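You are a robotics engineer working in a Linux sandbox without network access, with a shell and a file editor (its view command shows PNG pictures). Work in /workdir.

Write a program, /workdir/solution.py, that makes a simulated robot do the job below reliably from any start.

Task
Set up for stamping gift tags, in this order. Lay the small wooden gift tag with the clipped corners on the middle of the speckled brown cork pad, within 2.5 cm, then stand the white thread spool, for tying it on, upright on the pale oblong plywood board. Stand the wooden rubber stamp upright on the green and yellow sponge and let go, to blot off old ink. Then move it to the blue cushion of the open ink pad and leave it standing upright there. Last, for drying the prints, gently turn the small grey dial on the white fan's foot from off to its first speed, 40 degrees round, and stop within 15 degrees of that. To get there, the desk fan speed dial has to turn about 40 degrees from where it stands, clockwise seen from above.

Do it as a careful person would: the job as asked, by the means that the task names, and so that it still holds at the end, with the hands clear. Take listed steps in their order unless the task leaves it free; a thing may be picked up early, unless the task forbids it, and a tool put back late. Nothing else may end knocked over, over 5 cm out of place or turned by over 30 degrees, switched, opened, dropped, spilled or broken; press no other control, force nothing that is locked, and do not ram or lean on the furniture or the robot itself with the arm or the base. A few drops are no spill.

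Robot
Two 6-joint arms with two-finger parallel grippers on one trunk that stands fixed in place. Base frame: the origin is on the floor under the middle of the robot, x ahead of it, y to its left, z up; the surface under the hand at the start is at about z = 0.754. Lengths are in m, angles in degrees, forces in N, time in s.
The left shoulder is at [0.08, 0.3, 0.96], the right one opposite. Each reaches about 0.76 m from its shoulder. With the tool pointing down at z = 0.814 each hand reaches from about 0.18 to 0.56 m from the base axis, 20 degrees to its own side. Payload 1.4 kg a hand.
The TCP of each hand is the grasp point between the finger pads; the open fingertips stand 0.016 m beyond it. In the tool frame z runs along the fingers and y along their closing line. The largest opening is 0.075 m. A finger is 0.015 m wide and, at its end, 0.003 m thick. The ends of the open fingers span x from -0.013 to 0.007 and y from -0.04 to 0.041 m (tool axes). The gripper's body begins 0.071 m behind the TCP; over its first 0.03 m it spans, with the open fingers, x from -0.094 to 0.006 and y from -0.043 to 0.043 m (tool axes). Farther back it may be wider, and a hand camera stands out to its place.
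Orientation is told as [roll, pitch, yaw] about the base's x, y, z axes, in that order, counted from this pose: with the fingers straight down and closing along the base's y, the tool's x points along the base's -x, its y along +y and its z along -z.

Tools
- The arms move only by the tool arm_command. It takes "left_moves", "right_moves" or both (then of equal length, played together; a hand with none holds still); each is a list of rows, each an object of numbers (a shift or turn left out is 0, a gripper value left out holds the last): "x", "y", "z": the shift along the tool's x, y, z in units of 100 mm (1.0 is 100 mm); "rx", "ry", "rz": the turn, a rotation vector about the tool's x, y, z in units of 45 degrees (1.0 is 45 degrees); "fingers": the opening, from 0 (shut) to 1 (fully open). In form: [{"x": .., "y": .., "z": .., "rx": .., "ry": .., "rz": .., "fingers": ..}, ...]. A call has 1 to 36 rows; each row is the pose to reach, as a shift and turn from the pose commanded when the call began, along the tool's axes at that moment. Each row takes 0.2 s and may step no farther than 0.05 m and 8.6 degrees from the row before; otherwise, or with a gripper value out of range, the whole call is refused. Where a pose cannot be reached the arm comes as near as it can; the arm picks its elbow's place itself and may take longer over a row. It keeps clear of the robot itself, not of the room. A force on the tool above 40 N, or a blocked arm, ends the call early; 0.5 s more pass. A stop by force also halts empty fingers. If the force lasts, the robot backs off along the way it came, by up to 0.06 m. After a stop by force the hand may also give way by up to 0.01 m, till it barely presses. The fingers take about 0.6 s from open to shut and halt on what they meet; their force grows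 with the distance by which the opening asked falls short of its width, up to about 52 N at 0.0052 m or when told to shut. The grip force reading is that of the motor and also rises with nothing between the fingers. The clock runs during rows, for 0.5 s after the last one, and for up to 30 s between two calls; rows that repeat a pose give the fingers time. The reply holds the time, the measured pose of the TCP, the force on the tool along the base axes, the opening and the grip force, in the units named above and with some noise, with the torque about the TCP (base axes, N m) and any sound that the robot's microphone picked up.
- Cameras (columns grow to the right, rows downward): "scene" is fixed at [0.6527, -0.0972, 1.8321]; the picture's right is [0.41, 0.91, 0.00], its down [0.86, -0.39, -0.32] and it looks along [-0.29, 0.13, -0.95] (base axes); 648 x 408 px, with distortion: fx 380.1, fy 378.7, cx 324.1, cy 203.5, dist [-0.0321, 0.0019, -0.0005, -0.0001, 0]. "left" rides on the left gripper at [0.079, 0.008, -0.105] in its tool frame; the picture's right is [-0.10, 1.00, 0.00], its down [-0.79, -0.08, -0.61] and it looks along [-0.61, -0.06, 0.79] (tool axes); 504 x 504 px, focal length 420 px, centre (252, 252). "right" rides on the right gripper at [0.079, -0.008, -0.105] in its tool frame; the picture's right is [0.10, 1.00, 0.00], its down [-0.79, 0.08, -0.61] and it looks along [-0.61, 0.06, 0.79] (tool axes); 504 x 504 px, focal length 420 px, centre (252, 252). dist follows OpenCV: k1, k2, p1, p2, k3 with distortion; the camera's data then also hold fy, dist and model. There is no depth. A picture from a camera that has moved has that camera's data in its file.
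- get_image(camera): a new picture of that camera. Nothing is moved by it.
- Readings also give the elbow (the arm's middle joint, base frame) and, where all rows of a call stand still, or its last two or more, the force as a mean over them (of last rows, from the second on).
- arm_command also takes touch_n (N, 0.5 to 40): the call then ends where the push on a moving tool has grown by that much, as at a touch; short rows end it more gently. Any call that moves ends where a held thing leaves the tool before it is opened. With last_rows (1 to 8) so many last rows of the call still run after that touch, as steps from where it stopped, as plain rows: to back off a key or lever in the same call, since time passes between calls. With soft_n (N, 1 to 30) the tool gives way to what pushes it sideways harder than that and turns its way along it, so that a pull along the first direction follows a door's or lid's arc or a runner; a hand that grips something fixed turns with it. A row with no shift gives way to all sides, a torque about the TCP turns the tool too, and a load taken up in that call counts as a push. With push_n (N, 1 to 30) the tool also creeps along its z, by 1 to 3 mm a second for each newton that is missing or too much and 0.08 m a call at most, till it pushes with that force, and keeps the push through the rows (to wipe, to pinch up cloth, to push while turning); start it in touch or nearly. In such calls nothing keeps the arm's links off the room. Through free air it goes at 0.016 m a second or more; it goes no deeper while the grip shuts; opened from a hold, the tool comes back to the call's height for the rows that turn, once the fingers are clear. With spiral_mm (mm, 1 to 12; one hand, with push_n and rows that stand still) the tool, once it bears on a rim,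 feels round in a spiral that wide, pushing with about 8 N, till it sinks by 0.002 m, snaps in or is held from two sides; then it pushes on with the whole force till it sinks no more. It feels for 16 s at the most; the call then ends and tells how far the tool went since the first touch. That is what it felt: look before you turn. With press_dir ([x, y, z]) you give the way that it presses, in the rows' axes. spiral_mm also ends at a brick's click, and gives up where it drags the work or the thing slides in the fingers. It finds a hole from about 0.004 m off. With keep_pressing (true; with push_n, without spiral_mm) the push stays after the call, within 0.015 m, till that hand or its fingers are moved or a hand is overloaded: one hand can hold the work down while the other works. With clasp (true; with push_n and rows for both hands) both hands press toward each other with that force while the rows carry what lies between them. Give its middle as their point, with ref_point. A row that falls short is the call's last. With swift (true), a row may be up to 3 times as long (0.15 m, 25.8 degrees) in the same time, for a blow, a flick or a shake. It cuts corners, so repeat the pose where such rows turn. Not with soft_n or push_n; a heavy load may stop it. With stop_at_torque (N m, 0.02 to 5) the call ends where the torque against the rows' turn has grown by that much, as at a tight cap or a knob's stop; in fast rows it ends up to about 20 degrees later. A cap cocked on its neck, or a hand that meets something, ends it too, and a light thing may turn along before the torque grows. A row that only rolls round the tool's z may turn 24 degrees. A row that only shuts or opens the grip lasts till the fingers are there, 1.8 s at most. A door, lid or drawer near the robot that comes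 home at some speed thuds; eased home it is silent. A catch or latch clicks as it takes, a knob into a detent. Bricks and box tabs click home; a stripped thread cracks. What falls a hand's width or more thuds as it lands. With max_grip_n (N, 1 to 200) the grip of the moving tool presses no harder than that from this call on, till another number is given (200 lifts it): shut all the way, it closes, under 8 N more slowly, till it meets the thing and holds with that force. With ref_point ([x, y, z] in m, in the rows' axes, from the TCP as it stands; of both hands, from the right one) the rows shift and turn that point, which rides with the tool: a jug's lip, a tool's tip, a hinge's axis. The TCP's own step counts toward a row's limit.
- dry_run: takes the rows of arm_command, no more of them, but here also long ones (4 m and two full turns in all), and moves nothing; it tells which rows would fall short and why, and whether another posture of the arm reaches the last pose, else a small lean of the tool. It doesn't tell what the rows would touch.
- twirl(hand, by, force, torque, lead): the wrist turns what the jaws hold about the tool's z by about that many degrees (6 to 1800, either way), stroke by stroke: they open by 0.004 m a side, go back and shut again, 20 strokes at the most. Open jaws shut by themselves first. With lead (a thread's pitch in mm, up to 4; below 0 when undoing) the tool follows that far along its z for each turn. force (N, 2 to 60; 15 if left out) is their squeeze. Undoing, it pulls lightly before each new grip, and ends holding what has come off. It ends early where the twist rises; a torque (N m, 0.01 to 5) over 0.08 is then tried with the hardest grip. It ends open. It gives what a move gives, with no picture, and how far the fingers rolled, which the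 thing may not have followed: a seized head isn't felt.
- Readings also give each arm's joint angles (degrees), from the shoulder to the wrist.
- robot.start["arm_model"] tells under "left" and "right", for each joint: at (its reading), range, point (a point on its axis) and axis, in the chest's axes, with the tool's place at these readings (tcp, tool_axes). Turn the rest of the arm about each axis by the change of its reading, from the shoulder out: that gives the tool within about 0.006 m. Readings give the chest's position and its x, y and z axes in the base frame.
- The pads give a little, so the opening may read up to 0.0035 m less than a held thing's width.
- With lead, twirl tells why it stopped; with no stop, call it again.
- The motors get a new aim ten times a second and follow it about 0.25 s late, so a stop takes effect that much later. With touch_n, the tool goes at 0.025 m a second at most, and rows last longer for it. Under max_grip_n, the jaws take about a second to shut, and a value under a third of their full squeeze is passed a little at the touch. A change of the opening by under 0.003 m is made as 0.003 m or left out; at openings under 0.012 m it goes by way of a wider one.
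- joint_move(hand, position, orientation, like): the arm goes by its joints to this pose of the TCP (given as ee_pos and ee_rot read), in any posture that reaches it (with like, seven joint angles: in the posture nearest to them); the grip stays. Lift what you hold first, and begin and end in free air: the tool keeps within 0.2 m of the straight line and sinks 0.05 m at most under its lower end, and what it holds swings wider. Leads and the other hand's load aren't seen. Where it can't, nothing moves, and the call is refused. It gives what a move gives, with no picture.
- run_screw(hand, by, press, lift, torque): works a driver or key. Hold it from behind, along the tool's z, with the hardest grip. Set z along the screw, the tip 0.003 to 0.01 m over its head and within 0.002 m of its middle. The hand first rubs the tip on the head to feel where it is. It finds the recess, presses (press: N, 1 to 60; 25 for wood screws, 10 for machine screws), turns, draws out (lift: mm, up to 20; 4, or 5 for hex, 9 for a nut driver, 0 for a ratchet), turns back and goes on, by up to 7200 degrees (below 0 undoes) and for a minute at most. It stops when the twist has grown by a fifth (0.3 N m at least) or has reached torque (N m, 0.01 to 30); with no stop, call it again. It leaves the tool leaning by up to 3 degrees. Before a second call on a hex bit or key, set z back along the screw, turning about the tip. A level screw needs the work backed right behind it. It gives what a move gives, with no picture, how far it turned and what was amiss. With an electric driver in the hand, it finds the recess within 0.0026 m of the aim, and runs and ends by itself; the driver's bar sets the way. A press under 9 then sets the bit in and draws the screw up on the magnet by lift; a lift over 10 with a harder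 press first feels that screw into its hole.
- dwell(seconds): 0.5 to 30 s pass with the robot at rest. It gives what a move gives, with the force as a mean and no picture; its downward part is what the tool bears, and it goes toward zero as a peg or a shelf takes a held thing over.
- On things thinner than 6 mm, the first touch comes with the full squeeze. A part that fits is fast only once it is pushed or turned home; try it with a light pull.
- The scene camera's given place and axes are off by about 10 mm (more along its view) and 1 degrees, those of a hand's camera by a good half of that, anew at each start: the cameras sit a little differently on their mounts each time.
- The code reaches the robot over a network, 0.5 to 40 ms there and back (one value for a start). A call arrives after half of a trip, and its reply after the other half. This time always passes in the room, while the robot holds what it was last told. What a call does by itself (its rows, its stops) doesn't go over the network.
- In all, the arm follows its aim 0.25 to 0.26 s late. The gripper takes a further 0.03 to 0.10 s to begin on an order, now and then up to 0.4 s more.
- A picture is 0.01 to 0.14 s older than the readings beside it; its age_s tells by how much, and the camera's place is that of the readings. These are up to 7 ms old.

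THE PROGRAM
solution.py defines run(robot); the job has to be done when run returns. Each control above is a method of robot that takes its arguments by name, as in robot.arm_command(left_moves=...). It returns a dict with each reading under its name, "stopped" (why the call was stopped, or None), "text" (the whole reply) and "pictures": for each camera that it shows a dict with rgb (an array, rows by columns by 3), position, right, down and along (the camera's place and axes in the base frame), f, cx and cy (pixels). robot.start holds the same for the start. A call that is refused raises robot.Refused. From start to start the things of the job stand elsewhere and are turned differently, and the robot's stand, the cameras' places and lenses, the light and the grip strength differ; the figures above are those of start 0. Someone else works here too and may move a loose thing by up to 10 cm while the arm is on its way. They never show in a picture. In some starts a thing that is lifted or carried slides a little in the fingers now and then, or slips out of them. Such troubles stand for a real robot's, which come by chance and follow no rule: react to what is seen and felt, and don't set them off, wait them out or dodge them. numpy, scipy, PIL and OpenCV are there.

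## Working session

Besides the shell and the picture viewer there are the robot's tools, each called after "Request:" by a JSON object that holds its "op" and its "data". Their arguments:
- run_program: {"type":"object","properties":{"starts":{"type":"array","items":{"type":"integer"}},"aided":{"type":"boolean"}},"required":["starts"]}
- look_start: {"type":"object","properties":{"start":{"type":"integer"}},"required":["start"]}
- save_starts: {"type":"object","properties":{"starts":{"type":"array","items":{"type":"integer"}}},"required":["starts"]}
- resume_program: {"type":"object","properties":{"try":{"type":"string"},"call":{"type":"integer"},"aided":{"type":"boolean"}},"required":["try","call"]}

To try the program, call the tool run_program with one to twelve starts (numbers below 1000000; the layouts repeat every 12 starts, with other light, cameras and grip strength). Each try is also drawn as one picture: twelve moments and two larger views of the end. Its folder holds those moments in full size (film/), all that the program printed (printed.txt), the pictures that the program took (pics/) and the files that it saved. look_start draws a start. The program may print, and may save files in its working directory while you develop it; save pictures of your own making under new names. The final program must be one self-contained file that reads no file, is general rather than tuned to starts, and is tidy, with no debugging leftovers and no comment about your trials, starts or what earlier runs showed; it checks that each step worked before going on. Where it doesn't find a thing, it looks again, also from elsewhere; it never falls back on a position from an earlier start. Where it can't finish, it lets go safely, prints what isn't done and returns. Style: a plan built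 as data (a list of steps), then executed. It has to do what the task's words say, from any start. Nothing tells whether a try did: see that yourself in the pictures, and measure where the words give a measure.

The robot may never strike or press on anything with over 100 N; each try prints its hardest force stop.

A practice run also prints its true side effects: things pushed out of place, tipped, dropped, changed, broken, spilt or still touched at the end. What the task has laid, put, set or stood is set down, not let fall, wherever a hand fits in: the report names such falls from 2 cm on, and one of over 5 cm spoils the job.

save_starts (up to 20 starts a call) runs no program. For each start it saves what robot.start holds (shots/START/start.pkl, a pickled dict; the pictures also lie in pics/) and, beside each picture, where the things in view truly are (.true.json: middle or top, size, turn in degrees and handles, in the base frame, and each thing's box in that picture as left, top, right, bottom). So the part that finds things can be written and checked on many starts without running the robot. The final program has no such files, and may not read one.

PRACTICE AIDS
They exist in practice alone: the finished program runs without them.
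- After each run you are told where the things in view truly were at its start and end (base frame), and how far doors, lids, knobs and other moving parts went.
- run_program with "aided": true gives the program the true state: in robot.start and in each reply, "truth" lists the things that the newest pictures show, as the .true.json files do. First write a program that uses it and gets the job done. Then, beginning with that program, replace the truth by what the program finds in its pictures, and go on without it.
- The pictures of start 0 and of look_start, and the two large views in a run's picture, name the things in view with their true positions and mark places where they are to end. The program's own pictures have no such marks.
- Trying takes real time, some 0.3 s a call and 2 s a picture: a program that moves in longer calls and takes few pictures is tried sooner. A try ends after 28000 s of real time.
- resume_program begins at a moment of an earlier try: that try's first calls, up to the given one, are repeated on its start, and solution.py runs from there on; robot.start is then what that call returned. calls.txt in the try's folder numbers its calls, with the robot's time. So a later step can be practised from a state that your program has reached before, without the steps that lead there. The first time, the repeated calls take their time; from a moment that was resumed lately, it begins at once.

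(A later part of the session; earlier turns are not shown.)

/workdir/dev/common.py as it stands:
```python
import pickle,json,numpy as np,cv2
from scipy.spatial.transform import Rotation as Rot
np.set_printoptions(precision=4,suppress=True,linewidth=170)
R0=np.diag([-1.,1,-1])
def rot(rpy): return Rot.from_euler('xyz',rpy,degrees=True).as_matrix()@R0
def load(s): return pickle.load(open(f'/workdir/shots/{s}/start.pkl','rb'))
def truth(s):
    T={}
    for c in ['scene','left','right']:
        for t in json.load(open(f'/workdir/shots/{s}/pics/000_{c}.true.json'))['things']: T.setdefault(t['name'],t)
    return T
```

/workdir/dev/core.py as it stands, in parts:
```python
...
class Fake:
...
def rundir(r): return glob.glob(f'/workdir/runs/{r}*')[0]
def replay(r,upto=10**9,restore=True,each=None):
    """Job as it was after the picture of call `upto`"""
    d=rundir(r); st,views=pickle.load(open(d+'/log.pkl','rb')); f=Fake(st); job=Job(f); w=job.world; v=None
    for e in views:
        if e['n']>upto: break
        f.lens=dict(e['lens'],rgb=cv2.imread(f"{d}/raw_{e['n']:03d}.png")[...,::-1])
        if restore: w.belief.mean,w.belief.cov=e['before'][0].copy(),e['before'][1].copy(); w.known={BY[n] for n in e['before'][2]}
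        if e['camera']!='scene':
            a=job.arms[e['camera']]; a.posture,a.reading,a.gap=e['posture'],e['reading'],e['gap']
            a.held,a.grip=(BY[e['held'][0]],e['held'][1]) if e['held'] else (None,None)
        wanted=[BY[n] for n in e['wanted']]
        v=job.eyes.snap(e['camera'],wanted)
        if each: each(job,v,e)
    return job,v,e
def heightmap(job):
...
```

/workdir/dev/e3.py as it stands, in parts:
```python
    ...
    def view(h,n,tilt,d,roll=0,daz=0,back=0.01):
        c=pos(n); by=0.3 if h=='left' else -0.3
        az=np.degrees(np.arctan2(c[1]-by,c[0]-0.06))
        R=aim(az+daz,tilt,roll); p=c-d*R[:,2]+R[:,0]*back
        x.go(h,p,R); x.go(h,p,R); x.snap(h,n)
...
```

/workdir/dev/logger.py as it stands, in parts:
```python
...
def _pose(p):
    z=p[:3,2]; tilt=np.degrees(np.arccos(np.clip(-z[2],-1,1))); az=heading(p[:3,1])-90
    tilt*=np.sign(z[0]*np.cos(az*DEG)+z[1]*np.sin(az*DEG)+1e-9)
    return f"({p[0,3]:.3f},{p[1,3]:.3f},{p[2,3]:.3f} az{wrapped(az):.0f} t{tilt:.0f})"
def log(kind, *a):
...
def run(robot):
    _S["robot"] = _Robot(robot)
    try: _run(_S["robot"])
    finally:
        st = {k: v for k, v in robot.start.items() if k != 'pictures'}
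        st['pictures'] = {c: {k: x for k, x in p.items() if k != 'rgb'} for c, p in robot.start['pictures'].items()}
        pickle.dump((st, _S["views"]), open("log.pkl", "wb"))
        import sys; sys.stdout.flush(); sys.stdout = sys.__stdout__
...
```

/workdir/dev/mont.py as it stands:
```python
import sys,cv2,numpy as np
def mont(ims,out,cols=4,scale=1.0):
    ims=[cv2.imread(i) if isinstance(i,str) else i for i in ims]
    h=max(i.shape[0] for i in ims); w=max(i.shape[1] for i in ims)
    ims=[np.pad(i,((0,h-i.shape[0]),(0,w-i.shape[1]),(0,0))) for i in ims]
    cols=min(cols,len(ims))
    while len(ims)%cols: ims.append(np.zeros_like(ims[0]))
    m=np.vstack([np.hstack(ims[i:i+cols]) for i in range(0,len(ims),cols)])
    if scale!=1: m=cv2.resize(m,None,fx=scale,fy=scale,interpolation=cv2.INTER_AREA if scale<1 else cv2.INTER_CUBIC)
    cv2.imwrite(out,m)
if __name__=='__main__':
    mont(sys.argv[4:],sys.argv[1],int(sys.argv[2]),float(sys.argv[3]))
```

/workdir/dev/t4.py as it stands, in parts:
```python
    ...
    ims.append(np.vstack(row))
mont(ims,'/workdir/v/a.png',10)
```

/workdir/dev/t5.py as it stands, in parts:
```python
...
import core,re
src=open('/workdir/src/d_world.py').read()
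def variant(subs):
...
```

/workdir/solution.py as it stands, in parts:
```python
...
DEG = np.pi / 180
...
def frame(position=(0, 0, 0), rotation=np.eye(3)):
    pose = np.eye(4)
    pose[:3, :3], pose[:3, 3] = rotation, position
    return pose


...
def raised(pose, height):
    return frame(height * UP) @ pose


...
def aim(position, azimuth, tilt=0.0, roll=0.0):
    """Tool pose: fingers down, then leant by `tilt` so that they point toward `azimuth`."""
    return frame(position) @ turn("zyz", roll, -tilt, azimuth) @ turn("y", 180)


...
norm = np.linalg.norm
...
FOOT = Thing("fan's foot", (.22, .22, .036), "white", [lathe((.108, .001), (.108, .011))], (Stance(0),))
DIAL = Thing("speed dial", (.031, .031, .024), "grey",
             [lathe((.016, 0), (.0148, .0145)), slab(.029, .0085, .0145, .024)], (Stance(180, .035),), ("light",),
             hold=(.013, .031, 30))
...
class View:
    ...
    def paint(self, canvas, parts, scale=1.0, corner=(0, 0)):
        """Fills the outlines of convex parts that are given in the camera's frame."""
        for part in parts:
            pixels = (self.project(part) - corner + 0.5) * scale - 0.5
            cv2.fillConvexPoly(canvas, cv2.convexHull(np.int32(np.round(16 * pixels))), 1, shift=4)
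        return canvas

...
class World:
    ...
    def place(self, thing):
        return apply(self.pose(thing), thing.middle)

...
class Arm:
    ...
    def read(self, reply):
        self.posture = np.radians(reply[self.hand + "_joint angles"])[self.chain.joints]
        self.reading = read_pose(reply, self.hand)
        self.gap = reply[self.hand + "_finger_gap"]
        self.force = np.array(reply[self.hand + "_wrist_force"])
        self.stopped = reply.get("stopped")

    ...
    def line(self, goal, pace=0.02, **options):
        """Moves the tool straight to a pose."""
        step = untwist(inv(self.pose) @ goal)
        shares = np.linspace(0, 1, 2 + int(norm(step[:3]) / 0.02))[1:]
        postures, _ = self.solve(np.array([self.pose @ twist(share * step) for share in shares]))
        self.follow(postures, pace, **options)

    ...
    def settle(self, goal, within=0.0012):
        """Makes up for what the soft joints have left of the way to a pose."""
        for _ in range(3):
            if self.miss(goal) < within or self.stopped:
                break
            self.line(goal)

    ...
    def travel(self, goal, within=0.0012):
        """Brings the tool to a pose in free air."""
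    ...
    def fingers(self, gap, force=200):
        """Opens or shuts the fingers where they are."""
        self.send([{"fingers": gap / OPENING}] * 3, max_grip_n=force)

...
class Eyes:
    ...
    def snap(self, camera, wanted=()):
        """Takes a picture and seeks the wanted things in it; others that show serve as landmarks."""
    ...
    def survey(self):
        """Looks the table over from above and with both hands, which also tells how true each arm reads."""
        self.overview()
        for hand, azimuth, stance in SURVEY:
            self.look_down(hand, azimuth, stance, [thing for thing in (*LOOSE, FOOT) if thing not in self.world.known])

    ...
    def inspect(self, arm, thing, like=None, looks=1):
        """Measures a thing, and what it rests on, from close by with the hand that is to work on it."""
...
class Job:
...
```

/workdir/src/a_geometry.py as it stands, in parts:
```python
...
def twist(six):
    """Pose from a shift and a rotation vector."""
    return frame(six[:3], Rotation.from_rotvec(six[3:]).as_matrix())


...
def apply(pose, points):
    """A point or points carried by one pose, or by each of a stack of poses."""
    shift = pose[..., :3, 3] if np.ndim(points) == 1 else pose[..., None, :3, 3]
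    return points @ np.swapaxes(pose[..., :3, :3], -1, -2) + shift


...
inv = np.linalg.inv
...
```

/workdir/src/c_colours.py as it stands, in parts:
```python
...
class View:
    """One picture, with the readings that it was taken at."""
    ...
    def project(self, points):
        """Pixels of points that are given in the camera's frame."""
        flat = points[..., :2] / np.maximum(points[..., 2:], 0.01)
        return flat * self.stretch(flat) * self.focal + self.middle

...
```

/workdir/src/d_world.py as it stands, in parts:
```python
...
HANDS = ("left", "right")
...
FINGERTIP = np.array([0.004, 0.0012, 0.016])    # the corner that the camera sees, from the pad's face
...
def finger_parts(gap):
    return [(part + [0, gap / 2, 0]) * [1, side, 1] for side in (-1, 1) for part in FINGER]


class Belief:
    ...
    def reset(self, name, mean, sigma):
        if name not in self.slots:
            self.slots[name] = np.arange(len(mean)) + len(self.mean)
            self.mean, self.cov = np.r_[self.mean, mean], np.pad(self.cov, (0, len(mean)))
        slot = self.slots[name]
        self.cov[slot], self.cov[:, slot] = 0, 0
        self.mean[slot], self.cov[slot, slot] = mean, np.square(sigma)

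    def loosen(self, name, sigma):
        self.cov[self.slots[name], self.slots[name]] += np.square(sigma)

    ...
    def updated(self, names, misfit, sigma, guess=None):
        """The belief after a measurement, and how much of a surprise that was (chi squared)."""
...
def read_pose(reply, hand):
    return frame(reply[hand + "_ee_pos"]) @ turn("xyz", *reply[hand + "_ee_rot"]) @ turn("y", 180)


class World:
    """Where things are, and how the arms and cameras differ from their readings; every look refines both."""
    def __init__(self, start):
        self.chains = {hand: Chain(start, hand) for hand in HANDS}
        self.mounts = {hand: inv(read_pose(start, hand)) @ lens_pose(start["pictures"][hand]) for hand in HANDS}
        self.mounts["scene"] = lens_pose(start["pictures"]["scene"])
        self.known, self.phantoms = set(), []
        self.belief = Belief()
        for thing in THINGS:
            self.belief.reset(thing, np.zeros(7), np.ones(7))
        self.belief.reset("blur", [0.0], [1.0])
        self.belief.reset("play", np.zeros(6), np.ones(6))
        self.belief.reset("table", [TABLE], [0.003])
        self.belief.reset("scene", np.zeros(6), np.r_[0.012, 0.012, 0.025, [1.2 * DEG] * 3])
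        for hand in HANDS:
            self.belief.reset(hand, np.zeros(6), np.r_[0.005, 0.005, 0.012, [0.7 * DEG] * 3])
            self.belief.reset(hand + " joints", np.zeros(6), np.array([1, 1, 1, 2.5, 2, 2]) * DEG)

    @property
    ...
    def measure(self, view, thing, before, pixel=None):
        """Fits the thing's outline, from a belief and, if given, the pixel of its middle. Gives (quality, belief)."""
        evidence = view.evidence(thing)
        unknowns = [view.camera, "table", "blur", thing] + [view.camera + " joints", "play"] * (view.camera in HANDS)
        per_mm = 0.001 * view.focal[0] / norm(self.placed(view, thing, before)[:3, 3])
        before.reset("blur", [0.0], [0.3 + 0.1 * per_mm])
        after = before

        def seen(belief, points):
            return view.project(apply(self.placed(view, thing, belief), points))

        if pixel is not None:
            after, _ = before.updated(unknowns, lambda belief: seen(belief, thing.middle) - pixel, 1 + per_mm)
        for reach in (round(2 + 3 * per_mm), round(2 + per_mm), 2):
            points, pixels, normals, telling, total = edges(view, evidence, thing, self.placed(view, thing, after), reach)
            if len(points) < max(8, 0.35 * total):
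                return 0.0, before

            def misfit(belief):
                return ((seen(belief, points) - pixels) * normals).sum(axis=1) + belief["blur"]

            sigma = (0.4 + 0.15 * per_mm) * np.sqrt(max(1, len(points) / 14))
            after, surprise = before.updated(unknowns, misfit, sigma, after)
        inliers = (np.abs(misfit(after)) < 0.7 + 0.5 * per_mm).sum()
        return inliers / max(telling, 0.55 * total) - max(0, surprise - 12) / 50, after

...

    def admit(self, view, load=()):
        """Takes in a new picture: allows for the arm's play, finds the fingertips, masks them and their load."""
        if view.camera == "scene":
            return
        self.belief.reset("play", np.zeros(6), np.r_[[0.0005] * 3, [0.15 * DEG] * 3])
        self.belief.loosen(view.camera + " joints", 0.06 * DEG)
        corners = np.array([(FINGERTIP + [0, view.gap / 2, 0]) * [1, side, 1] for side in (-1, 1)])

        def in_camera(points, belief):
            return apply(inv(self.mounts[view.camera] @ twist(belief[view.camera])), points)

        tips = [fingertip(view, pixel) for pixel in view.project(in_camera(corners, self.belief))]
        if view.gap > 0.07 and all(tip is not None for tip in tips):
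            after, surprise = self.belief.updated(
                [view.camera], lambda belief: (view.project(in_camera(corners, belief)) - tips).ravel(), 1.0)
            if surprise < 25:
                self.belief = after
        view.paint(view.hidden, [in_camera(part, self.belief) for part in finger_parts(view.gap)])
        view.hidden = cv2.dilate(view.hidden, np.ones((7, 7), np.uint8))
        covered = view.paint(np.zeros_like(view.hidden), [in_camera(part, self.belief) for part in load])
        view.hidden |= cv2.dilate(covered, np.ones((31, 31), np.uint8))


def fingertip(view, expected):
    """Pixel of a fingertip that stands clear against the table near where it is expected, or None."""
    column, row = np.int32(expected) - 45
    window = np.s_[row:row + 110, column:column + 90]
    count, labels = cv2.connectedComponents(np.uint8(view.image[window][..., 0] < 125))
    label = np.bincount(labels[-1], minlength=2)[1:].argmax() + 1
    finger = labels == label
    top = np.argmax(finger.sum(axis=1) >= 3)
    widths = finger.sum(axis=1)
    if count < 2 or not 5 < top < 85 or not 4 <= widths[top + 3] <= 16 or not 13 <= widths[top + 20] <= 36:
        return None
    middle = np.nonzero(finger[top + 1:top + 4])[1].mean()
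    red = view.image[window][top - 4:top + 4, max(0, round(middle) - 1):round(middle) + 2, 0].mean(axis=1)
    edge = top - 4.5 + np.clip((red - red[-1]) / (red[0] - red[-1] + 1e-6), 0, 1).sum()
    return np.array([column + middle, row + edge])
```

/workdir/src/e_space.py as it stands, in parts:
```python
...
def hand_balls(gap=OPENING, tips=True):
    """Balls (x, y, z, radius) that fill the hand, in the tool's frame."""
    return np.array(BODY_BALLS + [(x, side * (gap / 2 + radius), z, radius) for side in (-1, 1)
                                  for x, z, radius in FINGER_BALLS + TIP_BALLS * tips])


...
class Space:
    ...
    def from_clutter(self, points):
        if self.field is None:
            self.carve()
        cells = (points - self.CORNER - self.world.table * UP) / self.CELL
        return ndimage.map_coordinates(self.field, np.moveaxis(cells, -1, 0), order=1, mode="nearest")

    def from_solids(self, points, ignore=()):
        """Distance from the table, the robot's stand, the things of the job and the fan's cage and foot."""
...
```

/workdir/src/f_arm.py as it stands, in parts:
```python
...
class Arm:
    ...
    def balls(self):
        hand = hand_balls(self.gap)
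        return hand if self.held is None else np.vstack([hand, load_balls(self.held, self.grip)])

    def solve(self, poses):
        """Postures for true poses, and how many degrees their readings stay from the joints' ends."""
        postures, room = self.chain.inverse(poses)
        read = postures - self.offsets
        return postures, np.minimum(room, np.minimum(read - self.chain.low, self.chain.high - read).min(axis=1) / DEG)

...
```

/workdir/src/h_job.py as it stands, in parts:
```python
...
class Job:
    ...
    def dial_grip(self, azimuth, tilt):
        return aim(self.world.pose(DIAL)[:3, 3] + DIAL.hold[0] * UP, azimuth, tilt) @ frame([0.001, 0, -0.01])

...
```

```bash
cd /workdir && sed -n '156,159p;176,178p' runs/011_start2/calls.txt | cut -c1-400; cat > dev/x3.py <<'EOF'
from core import *
ims=[]
for r,n in (('011_start1',160),('011_start2',151),('011_start4',158),('011_start5',162)):
    job,v,e=replay(r,n); im=heightmap(job); ims.append(im[180:520,0:400])
    arm=job.arms['right']; balls=hand_balls(0.041,tips=False)
    print(r)
    for tilt in (56,60,64,66):
        P=np.array([job.dial_grip(a,tilt) for a in range(-30,31,10)]); pts=apply(P,balls[:,:3])
        so=job.space.from_solids(pts)-balls[:,3]; cl=job.space.from_clutter(pts)-balls[:,3]
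        print(tilt,'solid',(so.min(1)*1000).round(),so.argmin(1),'clutter',(cl.min(1)*1000).round(),cl.argmin(1),'room',arm.solve(P)[1].round())
mont(ims,'/workdir/v/a.png',4)
EOF
cd dev; python3 x3.py
```

```text
156 279.1 s arm_command
157 280.2 s arm_command
158 281.4 s arm_command
159 282.5 s arm_command
176 307.2 s arm_command
177 308.8 s arm_command
178 310.1 s arm_command
011_start1
56 solid [-17. -11.  -6.  -3.  -9. -14. -20.] [33 33 33 24 24 24 24] clutter [ -6.  -8. -10.  -9. -11.  -9. -10.] [8 6 6 7 7 7 7] room [51. 60. 68. 67. 66. 68. 66.]
60 solid [ -9.  -3.   3.   5.  -1.  -6. -12.] [33 33 33 24 24 24 24] clutter [-12. -10.  -8. -10. -12.  -9. -10.] [8 6 6 7 7 8 7] room [48. 58. 62. 59. 58. 60. 64.]
64 solid [-1.  5.  8.  8.  8.  2. -5.] [33 33 15 15 15 24 24] clutter [-8. -6. -3. -6. -5. -4. -5.] [8 6 7 7 7 7 7] room [46. 56. 54. 51. 50. 52. 56.]
66 solid [ 2.  2.  2.  2.  2.  2. -1.] [15 15 15 15 15 15 24] clutter [-4. -3. -2. -4. -3. -2. -3.] [8 6 7 7 7 7 7] room [45. 55. 50. 47. 46. 48. 52.]
011_start2
56 solid [-17. -12.  -6.  -3.  -8. -13. -19.] [33 33 33 24 24 24 24] clutter [-10. -10. -11. -10.  -9. -11.  -8.] [8 6 8 7 7 8 8] room [49. 58. 67. 68. 68. 68. 67.]
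60 solid [-10.  -4.   2.   6.   0.  -5. -11.] [33 33 33 24 24 24 24] clutter [-11. -12. -13. -12. -10. -11.  -9.] [7 6 8 7 7 8 8] room [47. 56. 66. 63. 61. 63. 66.]
64 solid [-2.  4.  7.  7.  7.  3. -4.] [33 33 15 15 15 24 24] clutter [-8. -8. -8. -7. -5. -6. -4.] [7 6 8 7 7 8 8] room [44. 54. 59. 55. 53. 55. 58.]
66 solid [2. 2. 2. 2. 2. 2. 0.] [15 15 15 15 15 15 24] clutter [-5. -5. -5. -4. -3. -3. -1.] [7 6 8 7 7 8 8] room [43. 53. 55. 51. 50. 51. 54.]
011_start4
56 solid [-19. -13.  -8.  -2.  -6. -12. -18.] [33 33 33 33 24 24 24] clutter [-11.  -7. -12.  -9. -11.  -8. -10.] [6 6 7 7 8 8 7] room [49. 57. 63. 65. 65. 65. 64.]
60 solid [-11.  -5.   1.   6.   2.  -4. -10.] [33 33 33 33 24 24 24] clutter [-10.  -9. -13.  -9. -11.  -6. -11.] [15  7  7  7  7  7  7] room [46. 55. 64. 65. 65. 65. 64.]
64 solid [-3.  3.  7.  7.  7.  4. -2.] [33 33 15 15 15 24 24] clutter [-8. -6. -6. -4. -5. -4. -5.] [15  7  7  7  7  7  7] room [44. 54. 63. 58. 57. 58. 62.]
66 solid [1. 2. 2. 2. 2. 2. 2.] [33 15 15 15 15 15 15] clutter [-4. -3. -3. -1. -3. -2. -3.] [15  7  7  7  6  7  7] room [43. 53. 59. 55. 53. 54. 58.]
011_start5
56 solid [-19. -13.  -7.  -2.  -7. -12. -18.] [33 33 33 33 24 24 24] clutter [-12. -12. -12. -11. -12. -11. -12.] [ 7  8  8  7  7  7 31] room [51. 60. 63. 64. 64. 64. 62.]
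60 solid [-11.  -5.   1.   6.   2.  -4. -10.] [33 33 33 33 24 24 24] clutter [-14. -13. -14. -12. -10. -10. -10.] [ 7  8  8  7  7  7 31] room [48. 58. 64. 65. 65. 64. 62.]
64 solid [-3.  3.  7.  7.  7.  4. -2.] [33 33 15 15 15 24 24] clutter [-8. -6. -6. -7. -4. -4. -4.] [7 8 8 7 7 7 7] room [46. 56. 64. 61. 60. 62. 62.]
66 solid [1. 2. 2. 2. 2. 2. 2.] [33 15 15 15 15 15 24] clutter [-5. -3. -3. -5. -2. -2. -1.] [7 8 8 7 7 8 7] room [45. 56. 60. 57. 56. 58. 61.]
```

View /workdir/v/a.png

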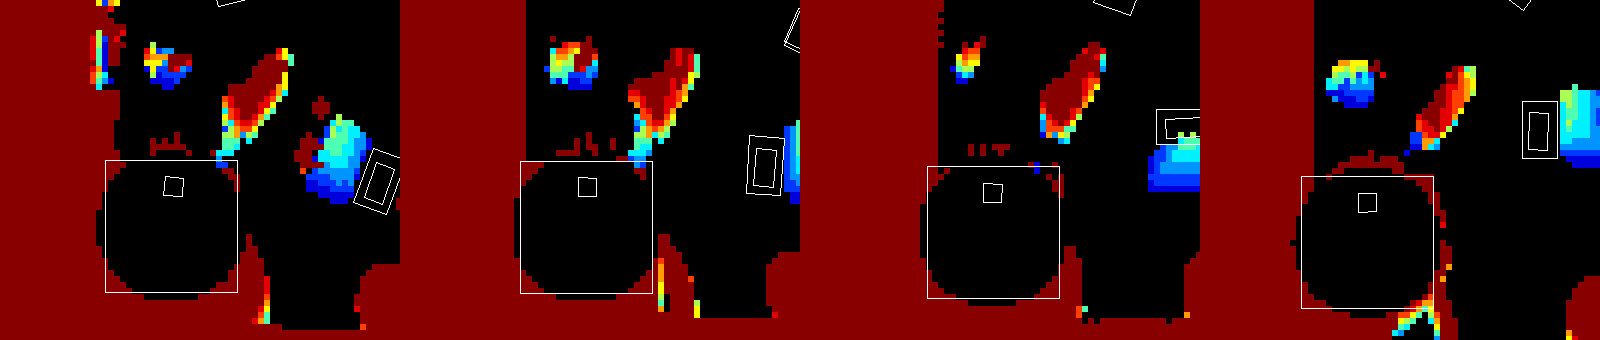

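```bash
cd /workdir && cat > dev/exp1.py <<'EOF'

def run(robot):
    job = Job(robot); log("job", job); w = job.world; arm = job.arms["right"]
    job.eyes.survey()
    job.eyes.inspect(arm, FOOT); job.eyes.inspect(arm, DIAL, looks=2)
    d = w.place(DIAL)
    for tilt in (64, 74):
        top = aim([d[0] - 0.10, d[1] - 0.02, w.table + 0.075 + (tilt - 64) * 0.002], 5, tilt)
        arm.travel(raised(top, 0.03)); arm.settle(top)
        for k in range(12):
            arm.line(raised(arm.pose, -0.004))
            low = (apply(arm.pose, hand_balls()[:, :3])[:, 2] - hand_balls()[:, 3]).min() - w.table
            print("[] low", tilt, round(low * 1000, 1), _pose(arm.pose), arm.force)
            if low < -0.012: break
        arm.line(raised(top, 0.03))
    arm.fingers(0.051)
    arm.travel(job.dial_grip(3, 62) @ frame([0, 0, -0.04]))
    job.eyes.snap("right", [FOOT, DIAL])
    for tilt in (62, 58, 54, 50, 46):
        pose = raised(job.dial_grip(3, tilt), 0.002)
        arm.line(pose, 0.01); arm.settle(pose)
        log("at", arm, pose)
        job.eyes.snap("right", [DIAL]); job.eyes.snap("scene")
        print("[]", [(t['name'], t.get('centre')) for t in robot.truth if 'fan' in t['name']])
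    job.eyes.snap("left")
EOF
cat src/[a-h]_*.py dev/exp1.py dev/logger.py > solution.py; python3 -c "
import json
for t in json.load(open('/workdir/shots/0/pics/000_scene.true.json'))['things']:
    if 'fan' in t['name'] or 'glue' in t['name']: print(t)"
```

```text
{'name': 'desk fan speed dial', 'centre': [0.665, -0.18, 0.807], 'handles': [[0.665, -0.18, 0.806]], 'moves': 'turns', 'axis': [0.0, 0.0, -1.0], 'pivot': [0.665, -0.18, 0.796], 'now': 0.0, 'shut_open': [0.0, 120.0], 'box': [292, 353, 304, 364]}
{'name': 'hot glue gun', 'centre': [0.515, -0.054, 0.81], 'size': [0.173, 0.066, 0.102], 'yaw': 142.0, 'tilt': 0, 'foot_top_z': [0.758, 0.861], 'box': [309, 249, 335, 313]}
{'name': 'desk fan vanes', 'centre': [0.693, -0.18, 1.025], 'moves': 'turns', 'axis': [1.0, 0.0, 0.0], 'pivot': [0.72, -0.18, 1.025], 'now': 0.0, 'shut_open': [0.0, 180.0], 'box': [239, 347, 347, 414]}
{'name': 'desk fan', 'centre': [0.735, -0.18, 0.959], 'size': [0.268, 0.22, 0.399], 'yaw': -90.0, 'tilt': 0, 'foot_top_z': [0.76, 1.159], 'handles': [[0.73, -0.18, 0.897]], 'box': [224, 337, 359, 414]}
```

Request:
{"op": "run_program", "data": {"starts": [1], "aided": true}}

```text
start 1: the program ran to its end; ended at 134 s after 105 calls; force stops 0; side effects: none; picture: runs/012_start1/film.png
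truly, at the start (base frame, m): plywood gift tag middle [0.417, 0.131, 0.762], turned -90.0 degrees; cork pad middle [0.436, 0.242, 0.769], turned 4.0 degrees; thread spool middle [0.216, 0.165, 0.781], turned 107.0 degrees; plywood base board middle [0.638, 0.303, 0.764], turned 102.0 degrees; rubber stamp middle [0.4, -0.272, 0.799], turned -131.0 degrees; sponge middle [0.318, -0.083, 0.776]; ink top [0.64, 0.158, 0.774], turned 163.0 degrees; desk fan speed dial middle [0.665, -0.18, 0.807], turned to 0.0 degrees (shut 0.0, open 120.0); rough wood block middle [0.512, 0.478, 0.782], turned -77.0 degrees; glue gun switch middle [0.535, -0.069, 0.862], slid to 0.0 (shut 0.0, open 0.008); hot glue gun middle [0.515, -0.054, 0.81], turned 142.0 degrees; ink pad middle [0.63, 0.123, 0.768], turned 163.0 degrees; desk fan vanes middle [0.693, -0.18, 1.025], turned to 0.0 degrees (shut 0.0, open 180.0); desk fan middle [0.735, -0.18, 0.959], turned -90.0 degrees; marker pen middle [0.745, 0.29, 0.769], turned -104.0 degrees; art brush middle [0.68, -0.56, 0.865], turned -80.0 degrees
truly, at the end (base frame, m): plywood gift tag middle [0.417, 0.131, 0.762], turned -90.0 degrees; cork pad middle [0.436, 0.242, 0.769], turned 4.0 degrees; thread spool middle [0.216, 0.165, 0.781], turned 107.0 degrees; plywood base board middle [0.638, 0.303, 0.764], turned 102.0 degrees; sponge middle [0.318, -0.083, 0.776]; ink top [0.64, 0.158, 0.774], turned 163.0 degrees; desk fan speed dial middle [0.685, -0.187, 0.807], turned to 0.0 degrees (shut 0.0, open 120.0); desk fan middle [0.754, -0.181, 0.959], turned -85.0 degrees; hot glue gun middle [0.515, -0.054, 0.81], turned 142.0 degrees; glue gun switch middle [0.535, -0.069, 0.862], slid to 0.0 (shut 0.0, open 0.008); desk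 fan vanes middle [0.713, -0.184, 1.025], turned to -0.1 degrees (shut 0.0, open 180.0); desk fan cord middle [0.891, -0.084, 0.772]; glue gun cord middle [0.787, 0.062, 0.776]; ink pad middle [0.63, 0.123, 0.768], turned 163.0 degrees; rough wood block middle [0.512, 0.478, 0.782], turned -77.0 degrees; ice-cream stick middle [0.519, 0.455, 0.806], turned -65.0 degrees
truly, parts that move: desk fan speed dial turns from 0 (shut) to 120 (open) degrees: 0 at the start, 0 to 0 on the way, 0 at the end; glue gun switch slides from 0 (shut) to 8 (open) mm: 0 at the start, 0 to 0 on the way, 0 at the end; desk fan vanes turns from 0 (shut) to 180 (open) degrees: 0 at the start, -0.2 to 0.1 on the way, -0.1 at the end; glue gun trigger slides from 0 (shut) to 12 (open) mm: -0 at the start, -0 to -0 on the way, -0 at the end
```

```bash
cd /workdir && tail -n +10 runs/012_start1/trace.txt | cut -c1-190
```

```text
[25 7s] right (0.504,-0.175,0.906 az-12 t40)  foot*:-13,-35 dial*:-8,-32 a-173/0.0
[28 8s] right (0.555,-0.210,0.892 az-1 t41)  foot*:-13,-36 dial*:-9,-32 a-176/0.0
[30 8s] right (0.529,-0.138,0.912 az-31 t40)  foot*:-12,-35 dial*:-9,-31 a-176/0.0
[] low 64 26.7 (0.555,-0.231,0.829 az5 t64) [-0.7  0.3  2. ]
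[] low 64 21.7 (0.555,-0.231,0.824 az5 t64) [-0.5  0.3  2. ]
[] low 64 18.6 (0.556,-0.231,0.821 az5 t64) [-0.8  0.1  3. ]
[] low 64 13.9 (0.556,-0.231,0.816 az5 t64) [-0.1  0.2  1.9]
[] low 64 10.3 (0.555,-0.231,0.812 az5 t64) [0.6 0.4 2.9]
[] low 64 6.8 (0.555,-0.231,0.809 az5 t64) [-1.9  0.2  0.8]
[] low 64 1.7 (0.555,-0.232,0.804 az5 t64) [-1.1  0.5  1.8]
[] low 64 -2.4 (0.555,-0.232,0.799 az5 t64) [-1.4  0.8  3.1]
[] low 64 -4.0 (0.554,-0.232,0.797 az5 t64) [-1.9  0.1  5.7]
[] low 64 -4.5 (0.554,-0.232,0.797 az5 t64) [-3.8  0.5  8.5]
[] low 64 -5.3 (0.554,-0.232,0.796 az5 t64) [-7.4 -1.  12.8]
[] low 64 -5.8 (0.554,-0.232,0.795 az5 t64) [-8.5 -1.2 15.9]
[] low 74 20.7 (0.555,-0.231,0.848 az5 t74) [-1.4 -0.5  1.8]
[] low 74 16.4 (0.555,-0.232,0.843 az5 t74) [0.1 1.  1.7]
[] low 74 13.4 (0.555,-0.231,0.841 az5 t74) [-0.7 -0.4  2.7]
[] low 74 9.2 (0.555,-0.232,0.837 az5 t74) [-0.6  0.   2. ]
[] low 74 5.3 (0.555,-0.232,0.833 az5 t74) [-1.  -0.2  2.5]
[] low 74 0.5 (0.554,-0.231,0.827 az5 t74) [-0.7 -0.1  2.1]
[] low 74 -2.9 (0.554,-0.231,0.824 az5 t74) [-2.1 -1.4  2.6]
[] low 74 -3.4 (0.553,-0.232,0.823 az5 t74) [-3.9 -0.7  8.2]
[] low 74 -3.9 (0.553,-0.231,0.823 az5 t74) [-8.6 -2.  12.6]
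[] low 74 -4.7 (0.553,-0.232,0.822 az5 t74) [-10.3  -1.8  17.6]
[] low 74 -5.4 (0.554,-0.231,0.821 az5 t74) [-16.3  -4.4  24.8]
[] low 74 -6.0 (0.554,-0.232,0.821 az5 t74) [-16.2  -2.7  28.3]
[75 9s] right (0.612,-0.214,0.829 az3 t62)  MISSED-foot MISSED-dial
[79 9s] at (0.647,-0.212,0.812 az3 t62) err [-0.1 -0.1 -2.5] 0.2deg f [-1.6  0.1 -0.2] gap 0.051
[80 9s] right (0.647,-0.212,0.810 az3 t62)  MISSED-dial
[81 10s] scene   sponge:-8,-11 cushion:5,-24 board:11,-24 pad:8,-14 tag:2,-15 spool:3,-6
[] [('desk fan speed dial', [0.669, -0.185, 0.808]), ('desk fan', [0.739, -0.182, 0.96]), ('desk fan vanes', [0.698, -0.184, 1.025]), ('desk fan cord', [0.885, -0.088, 0.772])]
[85 10s] at (0.647,-0.211,0.813 az3 t58) err [2.  0.  2.1] 0.6deg f [-1.9 -0.1  0.4] gap 0.0511
[86 10s] right (0.649,-0.211,0.815 az3 t58)  MISSED-dial-gone
[87 10s] scene   sponge:-8,-11 cushion:5,-24 board:11,-24 pad:8,-14 tag:2,-15 spool:3,-6
[] [('desk fan speed dial', [0.672, -0.186, 0.814]), ('desk fan', [0.751, -0.182, 0.962]), ('desk fan vanes', [0.713, -0.184, 1.03]), ('desk fan cord', [0.885, -0.088, 0.772]), ('desk fan pl
[91 10s] at (0.648,-0.211,0.813 az3 t54) err [3.6 0.8 6. ] 1.2deg f [-4.4 -0.2  3.9] gap 0.0511
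[92 10s] right (0.651,-0.210,0.819 az3 t55)  MISSED-dial-gone
[93 10s] scene   sponge:-8,-11 cushion:6,-24 board:11,-23 pad:8,-13 tag:2,-15 spool:3,-6
[] [('desk fan speed dial', [0.676, -0.187, 0.819]), ('desk fan', [0.759, -0.178, 0.965]), ('desk fan vanes', [0.723, -0.18, 1.034]), ('desk fan cord', [0.886, -0.088, 0.772]), ('desk fan pl
[97 10s] at (0.648,-0.211,0.814 az3 t50) err [-31.2  -6.4 -32.8] 8.6deg f [-0.1 -0.3  3.6] gap 0.051
[98 10s] right (0.617,-0.218,0.781 az3 t41)  MISSED-dial-gone
[99 10s] scene   sponge:-7,-11 cushion:6,-24 board:11,-23 pad:8,-13 tag:2,-15 spool:3,-6
[] [('desk fan speed dial', [0.685, -0.187, 0.807]), ('desk fan', [0.754, -0.181, 0.959]), ('desk fan vanes', [0.713, -0.184, 1.025]), ('desk fan cord', [0.891, -0.084, 0.772])]
[102] STOPPED stopped in row 5 (right hand): the arm was blocked (hand on something outside); the commanded pose is now the measured one
[102 11s] at (0.649,-0.211,0.814 az3 t46) err [-34.2  -7.2 -36.7] 9.1deg f [ 2.1  0.3 -0.1] gap 0.051
[103 11s] right (0.614,-0.218,0.778 az2 t37)  MISSED-dial-gone
[104 11s] scene   sponge:-7,-11 cushion:6,-24 board:11,-23 pad:9,-13 tag:2,-15 spool:3,-6
[] [('desk fan speed dial', [0.685, -0.187, 0.807]), ('desk fan', [0.754, -0.181, 0.959]), ('desk fan vanes', [0.713, -0.184, 1.025]), ('desk fan cord', [0.891, -0.084, 0.772])]
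[105 11s] left (0.246,0.548,0.949 az50 t1) 
```

```bash
cd /workdir && cat > dev/exp1.py <<'EOF'

def run(robot):
    job = Job(robot); log("job", job); w = job.world; arm = job.arms["right"]; left = job.arms["left"]
    job.eyes.survey()
    job.eyes.inspect(arm, FOOT); job.eyes.inspect(arm, DIAL, looks=2)
    d = w.place(DIAL)
    arm.fingers(0.045)
    arm.travel(job.dial_grip(3, 66) @ frame([0, 0, -0.05]))
    left.travel(aim([d[0] - 0.02, d[1] + 0.27, 0.93], -88, 66))
    def look():
        job.eyes.snap("right", [DIAL]); job.eyes.snap("left", [FOOT])
        print("[]", [(t['name'], t.get('centre'), t.get('yaw')) for t in robot.truth if t['name'] in ('desk fan', 'desk fan speed dial')])
    look()
    for back in (0.02, 0.01, 0):
        pose = raised(job.dial_grip(3, 66), 0.002) @ frame([0, 0, -back])
        arm.line(pose, 0.01); arm.settle(pose, 0.002)
        log("at", arm, pose); look()
EOF
cat src/[a-h]_*.py dev/exp1.py dev/logger.py > solution.py
```

```text
(no output)
```

Request:
{"op": "run_program", "data": {"starts": [2], "aided": true}}

```text
start 2: the program crashed; ended at 72 s after 38 calls; force stops 0; side effects: none; picture: runs/013_start2/film.png
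truly, at the start (base frame, m): plywood gift tag middle [0.454, 0.093, 0.762], turned -90.0 degrees; cork pad middle [0.413, 0.2, 0.769], turned 67.0 degrees; thread spool middle [0.264, 0.178, 0.781], turned 34.0 degrees; plywood base board middle [0.584, 0.312, 0.764], turned -16.0 degrees; rubber stamp middle [0.409, -0.193, 0.799], turned 100.0 degrees; sponge middle [0.276, 0.05, 0.776]; ink top [0.625, 0.116, 0.774], turned -3.0 degrees; desk fan speed dial middle [0.665, -0.18, 0.807], turned to 0.0 degrees (shut 0.0, open 120.0); ice-cream stick middle [0.519, 0.455, 0.806], turned -65.0 degrees; rough wood block middle [0.512, 0.478, 0.782], turned -77.0 degrees; hot glue gun middle [0.515, -0.054, 0.81], turned 142.0 degrees; glue gun trigger middle [0.521, -0.058, 0.799], slid to -0.0 (shut 0.0, open 0.012); ink pad middle [0.627, 0.152, 0.768], turned -3.0 degrees; desk fan vanes middle [0.693, -0.18, 1.025], turned to 0.0 degrees (shut 0.0, open 180.0); desk fan middle [0.735, -0.18, 0.959], turned -90.0 degrees; marker pen middle [0.745, 0.29, 0.769], turned -104.0 degrees
truly, at the end (base frame, m): plywood gift tag middle [0.454, 0.093, 0.762], turned -90.0 degrees; cork pad middle [0.413, 0.2, 0.769], turned 67.0 degrees; thread spool middle [0.264, 0.178, 0.781], turned 34.0 degrees; plywood base board middle [0.584, 0.312, 0.764], turned -16.0 degrees; rubber stamp middle [0.409, -0.193, 0.799], turned 100.0 degrees; sponge middle [0.276, 0.05, 0.776]; ink top [0.625, 0.116, 0.774], turned -3.0 degrees; desk fan speed dial middle [0.665, -0.18, 0.807], turned to 0.0 degrees (shut 0.0, open 120.0); desk fan middle [0.735, -0.18, 0.959], turned -90.0 degrees; hot glue gun middle [0.515, -0.054, 0.81], turned 142.0 degrees; ink pad middle [0.627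, 0.152, 0.768], turned -3.0 degrees; glue gun trigger middle [0.521, -0.058, 0.799], slid to -0.0 (shut 0.0, open 0.012); desk fan vanes middle [0.693, -0.18, 1.025], turned to 0.0 degrees (shut 0.0, open 180.0); glue gun cord middle [0.787, 0.062, 0.776]; desk fan cord middle [0.885, -0.09, 0.772]; marker pen middle [0.745, 0.29, 0.769], turned -104.0 degrees
truly, parts that move: desk fan speed dial turns from 0 (shut) to 120 (open) degrees: 0 at the start, 0 to 0 on the way, 0 at the end; glue gun trigger slides from 0 (shut) to 12 (open) mm: -0 at the start, -0 to -0 on the way, -0 at the end; desk fan vanes turns from 0 (shut) to 180 (open) degrees: 0 at the start, 0 to 0 on the way, 0 at the end; glue gun switch slides from 0 (shut) to 8 (open) mm: 0 at the start, 0 to 0 on the way, 0 at the end
Traceback (most recent call last):
  File "solution.py", line 1466, in run
    try: _run2(robot)
         ~~~~~^^^^^^^
  File "solution.py", line 1455, in run
    try: _run(_S["robot"])
         ~~~~^^^^^^^^^^^^^
  File "solution.py", line 1388, in run
    left.travel(aim([d[0] - 0.02, d[1] + 0.27, 0.93], -88, 66))
    ~~~~~~~~~~~^^^^^^^^^^^^^^^^^^^^^^^^^^^^^^^^^^^^^^^^^^^^^^^^
  File "solution.py", line 902, in travel
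    raise Setback(f"the {self.hand} hand was held up on its way ({self.stopped or 'it fell short'})")
<run_path>.Setback: the left hand was held up on its way (it fell short)
```

```bash
cd /workdir && tail -n +10 runs/013_start2/trace.txt | cut -c1-190; cd runs/013_start2; python3 /workdir/dev/mont.py /workdir/v/a.png 4 0.8 $(ls raw_* | tail -8 | sed -n '2p;4p;6p;8p') $(ls ov_* | tail -8 | sed -n '1p;3p;5p;7p')
```

```text
[24 9s] right (0.508,-0.189,0.903 az0 t40)  foot*:-5,-5 dial*:-0,-4 a-0/0.0
[27 10s] right (0.524,-0.137,0.911 az-19 t40)  foot*:-0,-13 dial*:6,-13 a1/0.0
[30 10s] right (0.524,-0.223,0.912 az10 t40)  foot*:-4,-0 dial*:1,1 a-0/0.0
Traceback (most recent call last):
  File "solution.py", line 1466, in run
    try: _run2(robot)
         ~~~~~^^^^^^^
  File "solution.py", line 1455, in run
    try: _run(_S["robot"])
         ~~~~^^^^^^^^^^^^^
  File "solution.py", line 1388, in run
    left.travel(aim([d[0] - 0.02, d[1] + 0.27, 0.93], -88, 66))
    ~~~~~~~~~~~^^^^^^^^^^^^^^^^^^^^^^^^^^^^^^^^^^^^^^^^^^^^^^^^
  File "solution.py", line 902, in travel
    raise Setback(f"the {self.hand} hand was held up on its way ({self.stopped or 'it fell short'})")
<run_path>.Setback: the left hand was held up on its way (it fell short)
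```

View /workdir/v/a.png

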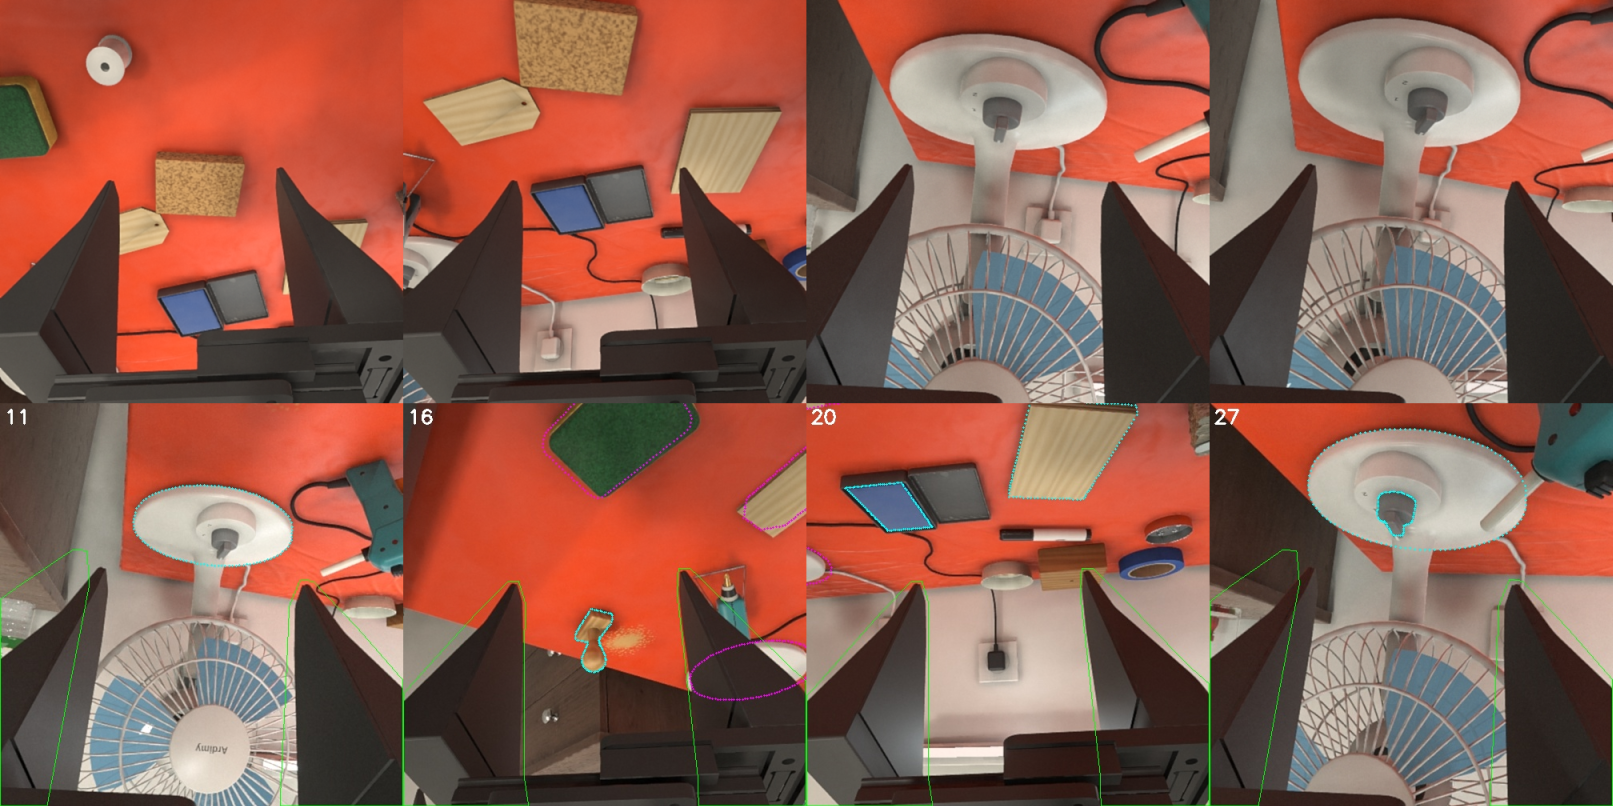

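```bash
cd /workdir/dev && cat > t6.py <<'EOF'
from core import *
ims=[]
for r in ['013','011_start1','011_start4','011_start5']:
    d=rundir(r); st,views=pickle.load(open(d+'/log.pkl','rb')); w=World(st); out={'left':'','right':''}
    for e in views:
        c=e['camera']
        if c=='scene' or e['gap']<0.07: continue
        v=View(c,dict(e['lens'],rgb=cv2.imread(f"{d}/raw_{e['n']:03d}.png")[...,::-1]),e['posture'],e['reading'],e['gap'])
        w.belief.mean=e['before'][0]
        corners=np.array([(FINGERTIP+[0,v.gap/2,0])*[1,s,1] for s in (-1,1)]); px=v.project(apply(inv(w.mounts[c]@twist(w.belief[c])),corners))
        t=[fingertip(v,p) for p in px]
        out[c]+=f" {e['n']}:"+'|'.join('--' if q is None else '%d,%d'%tuple(np.round(q-p)) for q,p in zip(t,px))
        if e['n']<12:
            for q,p in zip(t,px):
                if q is None: p=np.int32(p); ims.append(v.lens['rgb'][p[1]-45:p[1]+65,p[0]-45:p[0]+45,::-1])
    print(r); print(' L',out['left']); print(' R',out['right'])
mont(ims,'/workdir/v/a.png',12,1.3)
EOF
python3 t6.py
```

```text
013
 L  14:4,8|-22,11 16:0,0|0,0 18:0,0|0,0 20:0,0|0,0
 R  5:-38,-15|17,6 7:--|0,1 9:26,19|0,1 11:26,18|1,2 24:25,18|0,2 27:--|1,2 30:25,17|1,2
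011_start1
 L  14:16,-1|32,-4 17:0,0|1,0 19:--|31,-8 21:0,1|-- 24:0,0|0,0 27:0,0|0,0 30:0,0|0,0 53:0,0|0,0 58:--|0,0 60:-1,0|0,0 62:0,0|-- 84:--|1,0 122:--|-- 125:--|1,0 128:--|-- 150:--|--
 R  5:21,-3|-- 7:13,-9|20,-11 9:0,1|0,-1 11:-1,0|1,0 89:0,0|0,0 92:0,0|0,0 95:0,0|-- 118:0,0|1,0 154:--|0,0 157:0,0|0,0 160:--|-- 180:--|0,0 183:--|-- 203:--|0,0 206:-1,0|0,0 222:--|0,0 225:-1,0|1,0 243:--|0,0 245:--|-- 261:--|0,0 264:--|0,0 279:--|0,0 282:-1,0|0,0 300:--|0,0 303:--|--
011_start4
 L  14:2,3|17,1 16:0,0|1,0 18:0,0|0,0 20:0,0|0,0 22:0,0|0,0 24:0,0|0,0 27:0,0|1,0 52:0,0|1,0 55:0,0|0,0 58:0,0|1,0 61:0,0|1,0 83:-1,0|1,0 120:0,0|-- 125:0,0|0,0 128:0,0|1,0 148:-1,0|1,0
 R  5:-7,-21|-- 7:1,-13|-4,-13 9:0,0|0,0 11:--|0,0 88:0,0|0,0 91:0,0|0,0 94:0,0|0,0 116:0,0|0,0 152:--|0,0 155:0,0|0,0 158:--|0,0 176:--|0,0 179:--|0,0 194:--|0,0 197:--|0,0 215:--|0,0 218:0,0|2,0
011_start5
 L  14:-6,4|-8,4 16:0,0|0,0 18:--|0,0 20:0,0|-- 23:0,0|0,0 26:--|-- 31:0,0|42,-23 60:0,0|0,0 62:0,0|0,0 64:0,0|0,0 66:-1,0|0,0 86:-1,0|1,0 124:-1,0|1,0 127:-1,0|1,0 132:-1,0|1,0 152:--|--
 R  5:-5,4|-- 7:-5,-1|-4,0 9:0,0|0,0 11:0,-1|0,0 90:0,0|0,0 93:0,0|0,0 95:0,0|0,0 119:0,0|0,0 156:--|0,0 159:0,0|0,0 162:--|-- 178:0,0|0,0 181:--|0,0 195:--|1,0 198:--|1,0 217:-1,0|0,0 220:--|--
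```

View /workdir/v/a.png

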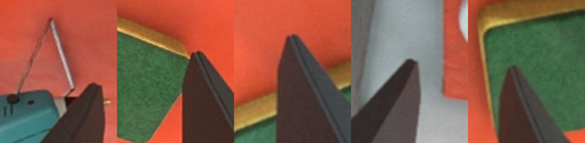

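```bash
cd /workdir && python3 - <<'EOF'
def sub(path, old, new, count=1):
    s = open(path).read()
    assert s.count(old) >= 1, (path, old)
    open(path, 'w').write(s.replace(old, new, count))
p='src/d_world.py'
s=open(p).read()
a=s.index('    def admit('); b=s.index('def fingertip(')
s=s[:a]+'''    def in_camera(self, hand, points, belief=None):
        """Points of the tool's frame in the frame of its camera."""
        return apply(inv(self.mounts[hand] @ twist((belief or self.belief)[hand])), points)

    def align(self, view):
        """Learns how a camera sits on its hand from the open fingertips, once two pictures agree on one."""
        for side in (-1, 1):
            corner = (FINGERTIP + [0, view.gap / 2, 0]) * [1, side, 1]
            tip, earlier = fingertip(view, view.project(self.in_camera(view.camera, corner))), self.tips[view.camera]
            if tip is None:
                continue
            if any(norm(tip - pixel) < 2 and norm(view.reading - reading) > 0.1 for pixel, reading in earlier):
                after, surprise = self.belief.updated(
                    [view.camera], lambda belief: view.project(self.in_camera(view.camera, corner, belief)) - tip, 1.0)
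                self.belief = after if surprise < 30 else self.belief
            earlier.append((tip, view.reading))

    def admit(self, view, load=()):
        """Takes in a hand's new picture: allows for the arm's play, and masks the fingers and their load."""
        self.belief.reset("play", np.zeros(6), np.r_[[0.0007] * 3, [0.2 * DEG] * 3])
        self.belief.loosen(view.camera + " joints", np.array([0.01, 0.06, 0.06, 0.08, 0.08, 0.08]) * DEG)
        if view.gap > 0.074:
            self.align(view)
        view.paint(view.hidden, [self.in_camera(view.camera, part) for part in finger_parts(view.gap)])
        view.hidden = cv2.dilate(view.hidden, np.ones((7, 7), np.uint8))
        covered = view.paint(np.zeros_like(view.hidden), [self.in_camera(view.camera, part) for part in load])
        view.hidden |= cv2.dilate(covered, np.ones((31, 31), np.uint8))


'''+s[b:]
s=s.replace('''np.array([1, 1, 1, 2.5, 2, 2]) * DEG)
''','''np.array([0.4, 0.7, 0.9, 2.5, 2, 2]) * DEG)
            self.align(View(hand, start["pictures"][hand], None, read_pose(start, hand), start[hand + "_finger_gap"]))
''')
s=s.replace('''        self.known, self.phantoms = set(), []
''','''        self.known, self.phantoms, self.tips = set(), [], {hand: [] for hand in HANDS}
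''')
s=s.replace('''        after = before

''','''        before.loosen(thing, [0.0005, 0.0005, 0.0002, 0.3 * DEG * bool(thing.stances[0].period), 0, 0, 0])
        after = before

''')
open(p,'w').write(s)
sub('dev/logger.py',"st['pictures'] = {c: {k: x for k, x in p.items() if k != 'rgb'} for c, p in robot.start['pictures'].items()}","st['pictures'] = robot.start['pictures']")
sub('dev/core.py',"st,views=pickle.load(open(d+'/log.pkl','rb')); f=Fake(st)","st,views=pickle.load(open(d+'/log.pkl','rb')); [p.setdefault('rgb',np.zeros((504,504,3),np.uint8)) for p in st['pictures'].values()]; f=Fake(st)")
sub('dev/exp1.py','aim([d[0] - 0.02, d[1] + 0.27, 0.93], -88, 66)','aim([0.6, d[1] + 0.2, 0.93], -78, 58)')
EOF
cat src/[a-h]_*.py dev/exp1.py dev/logger.py > solution.py
```

```text
(no output)
```

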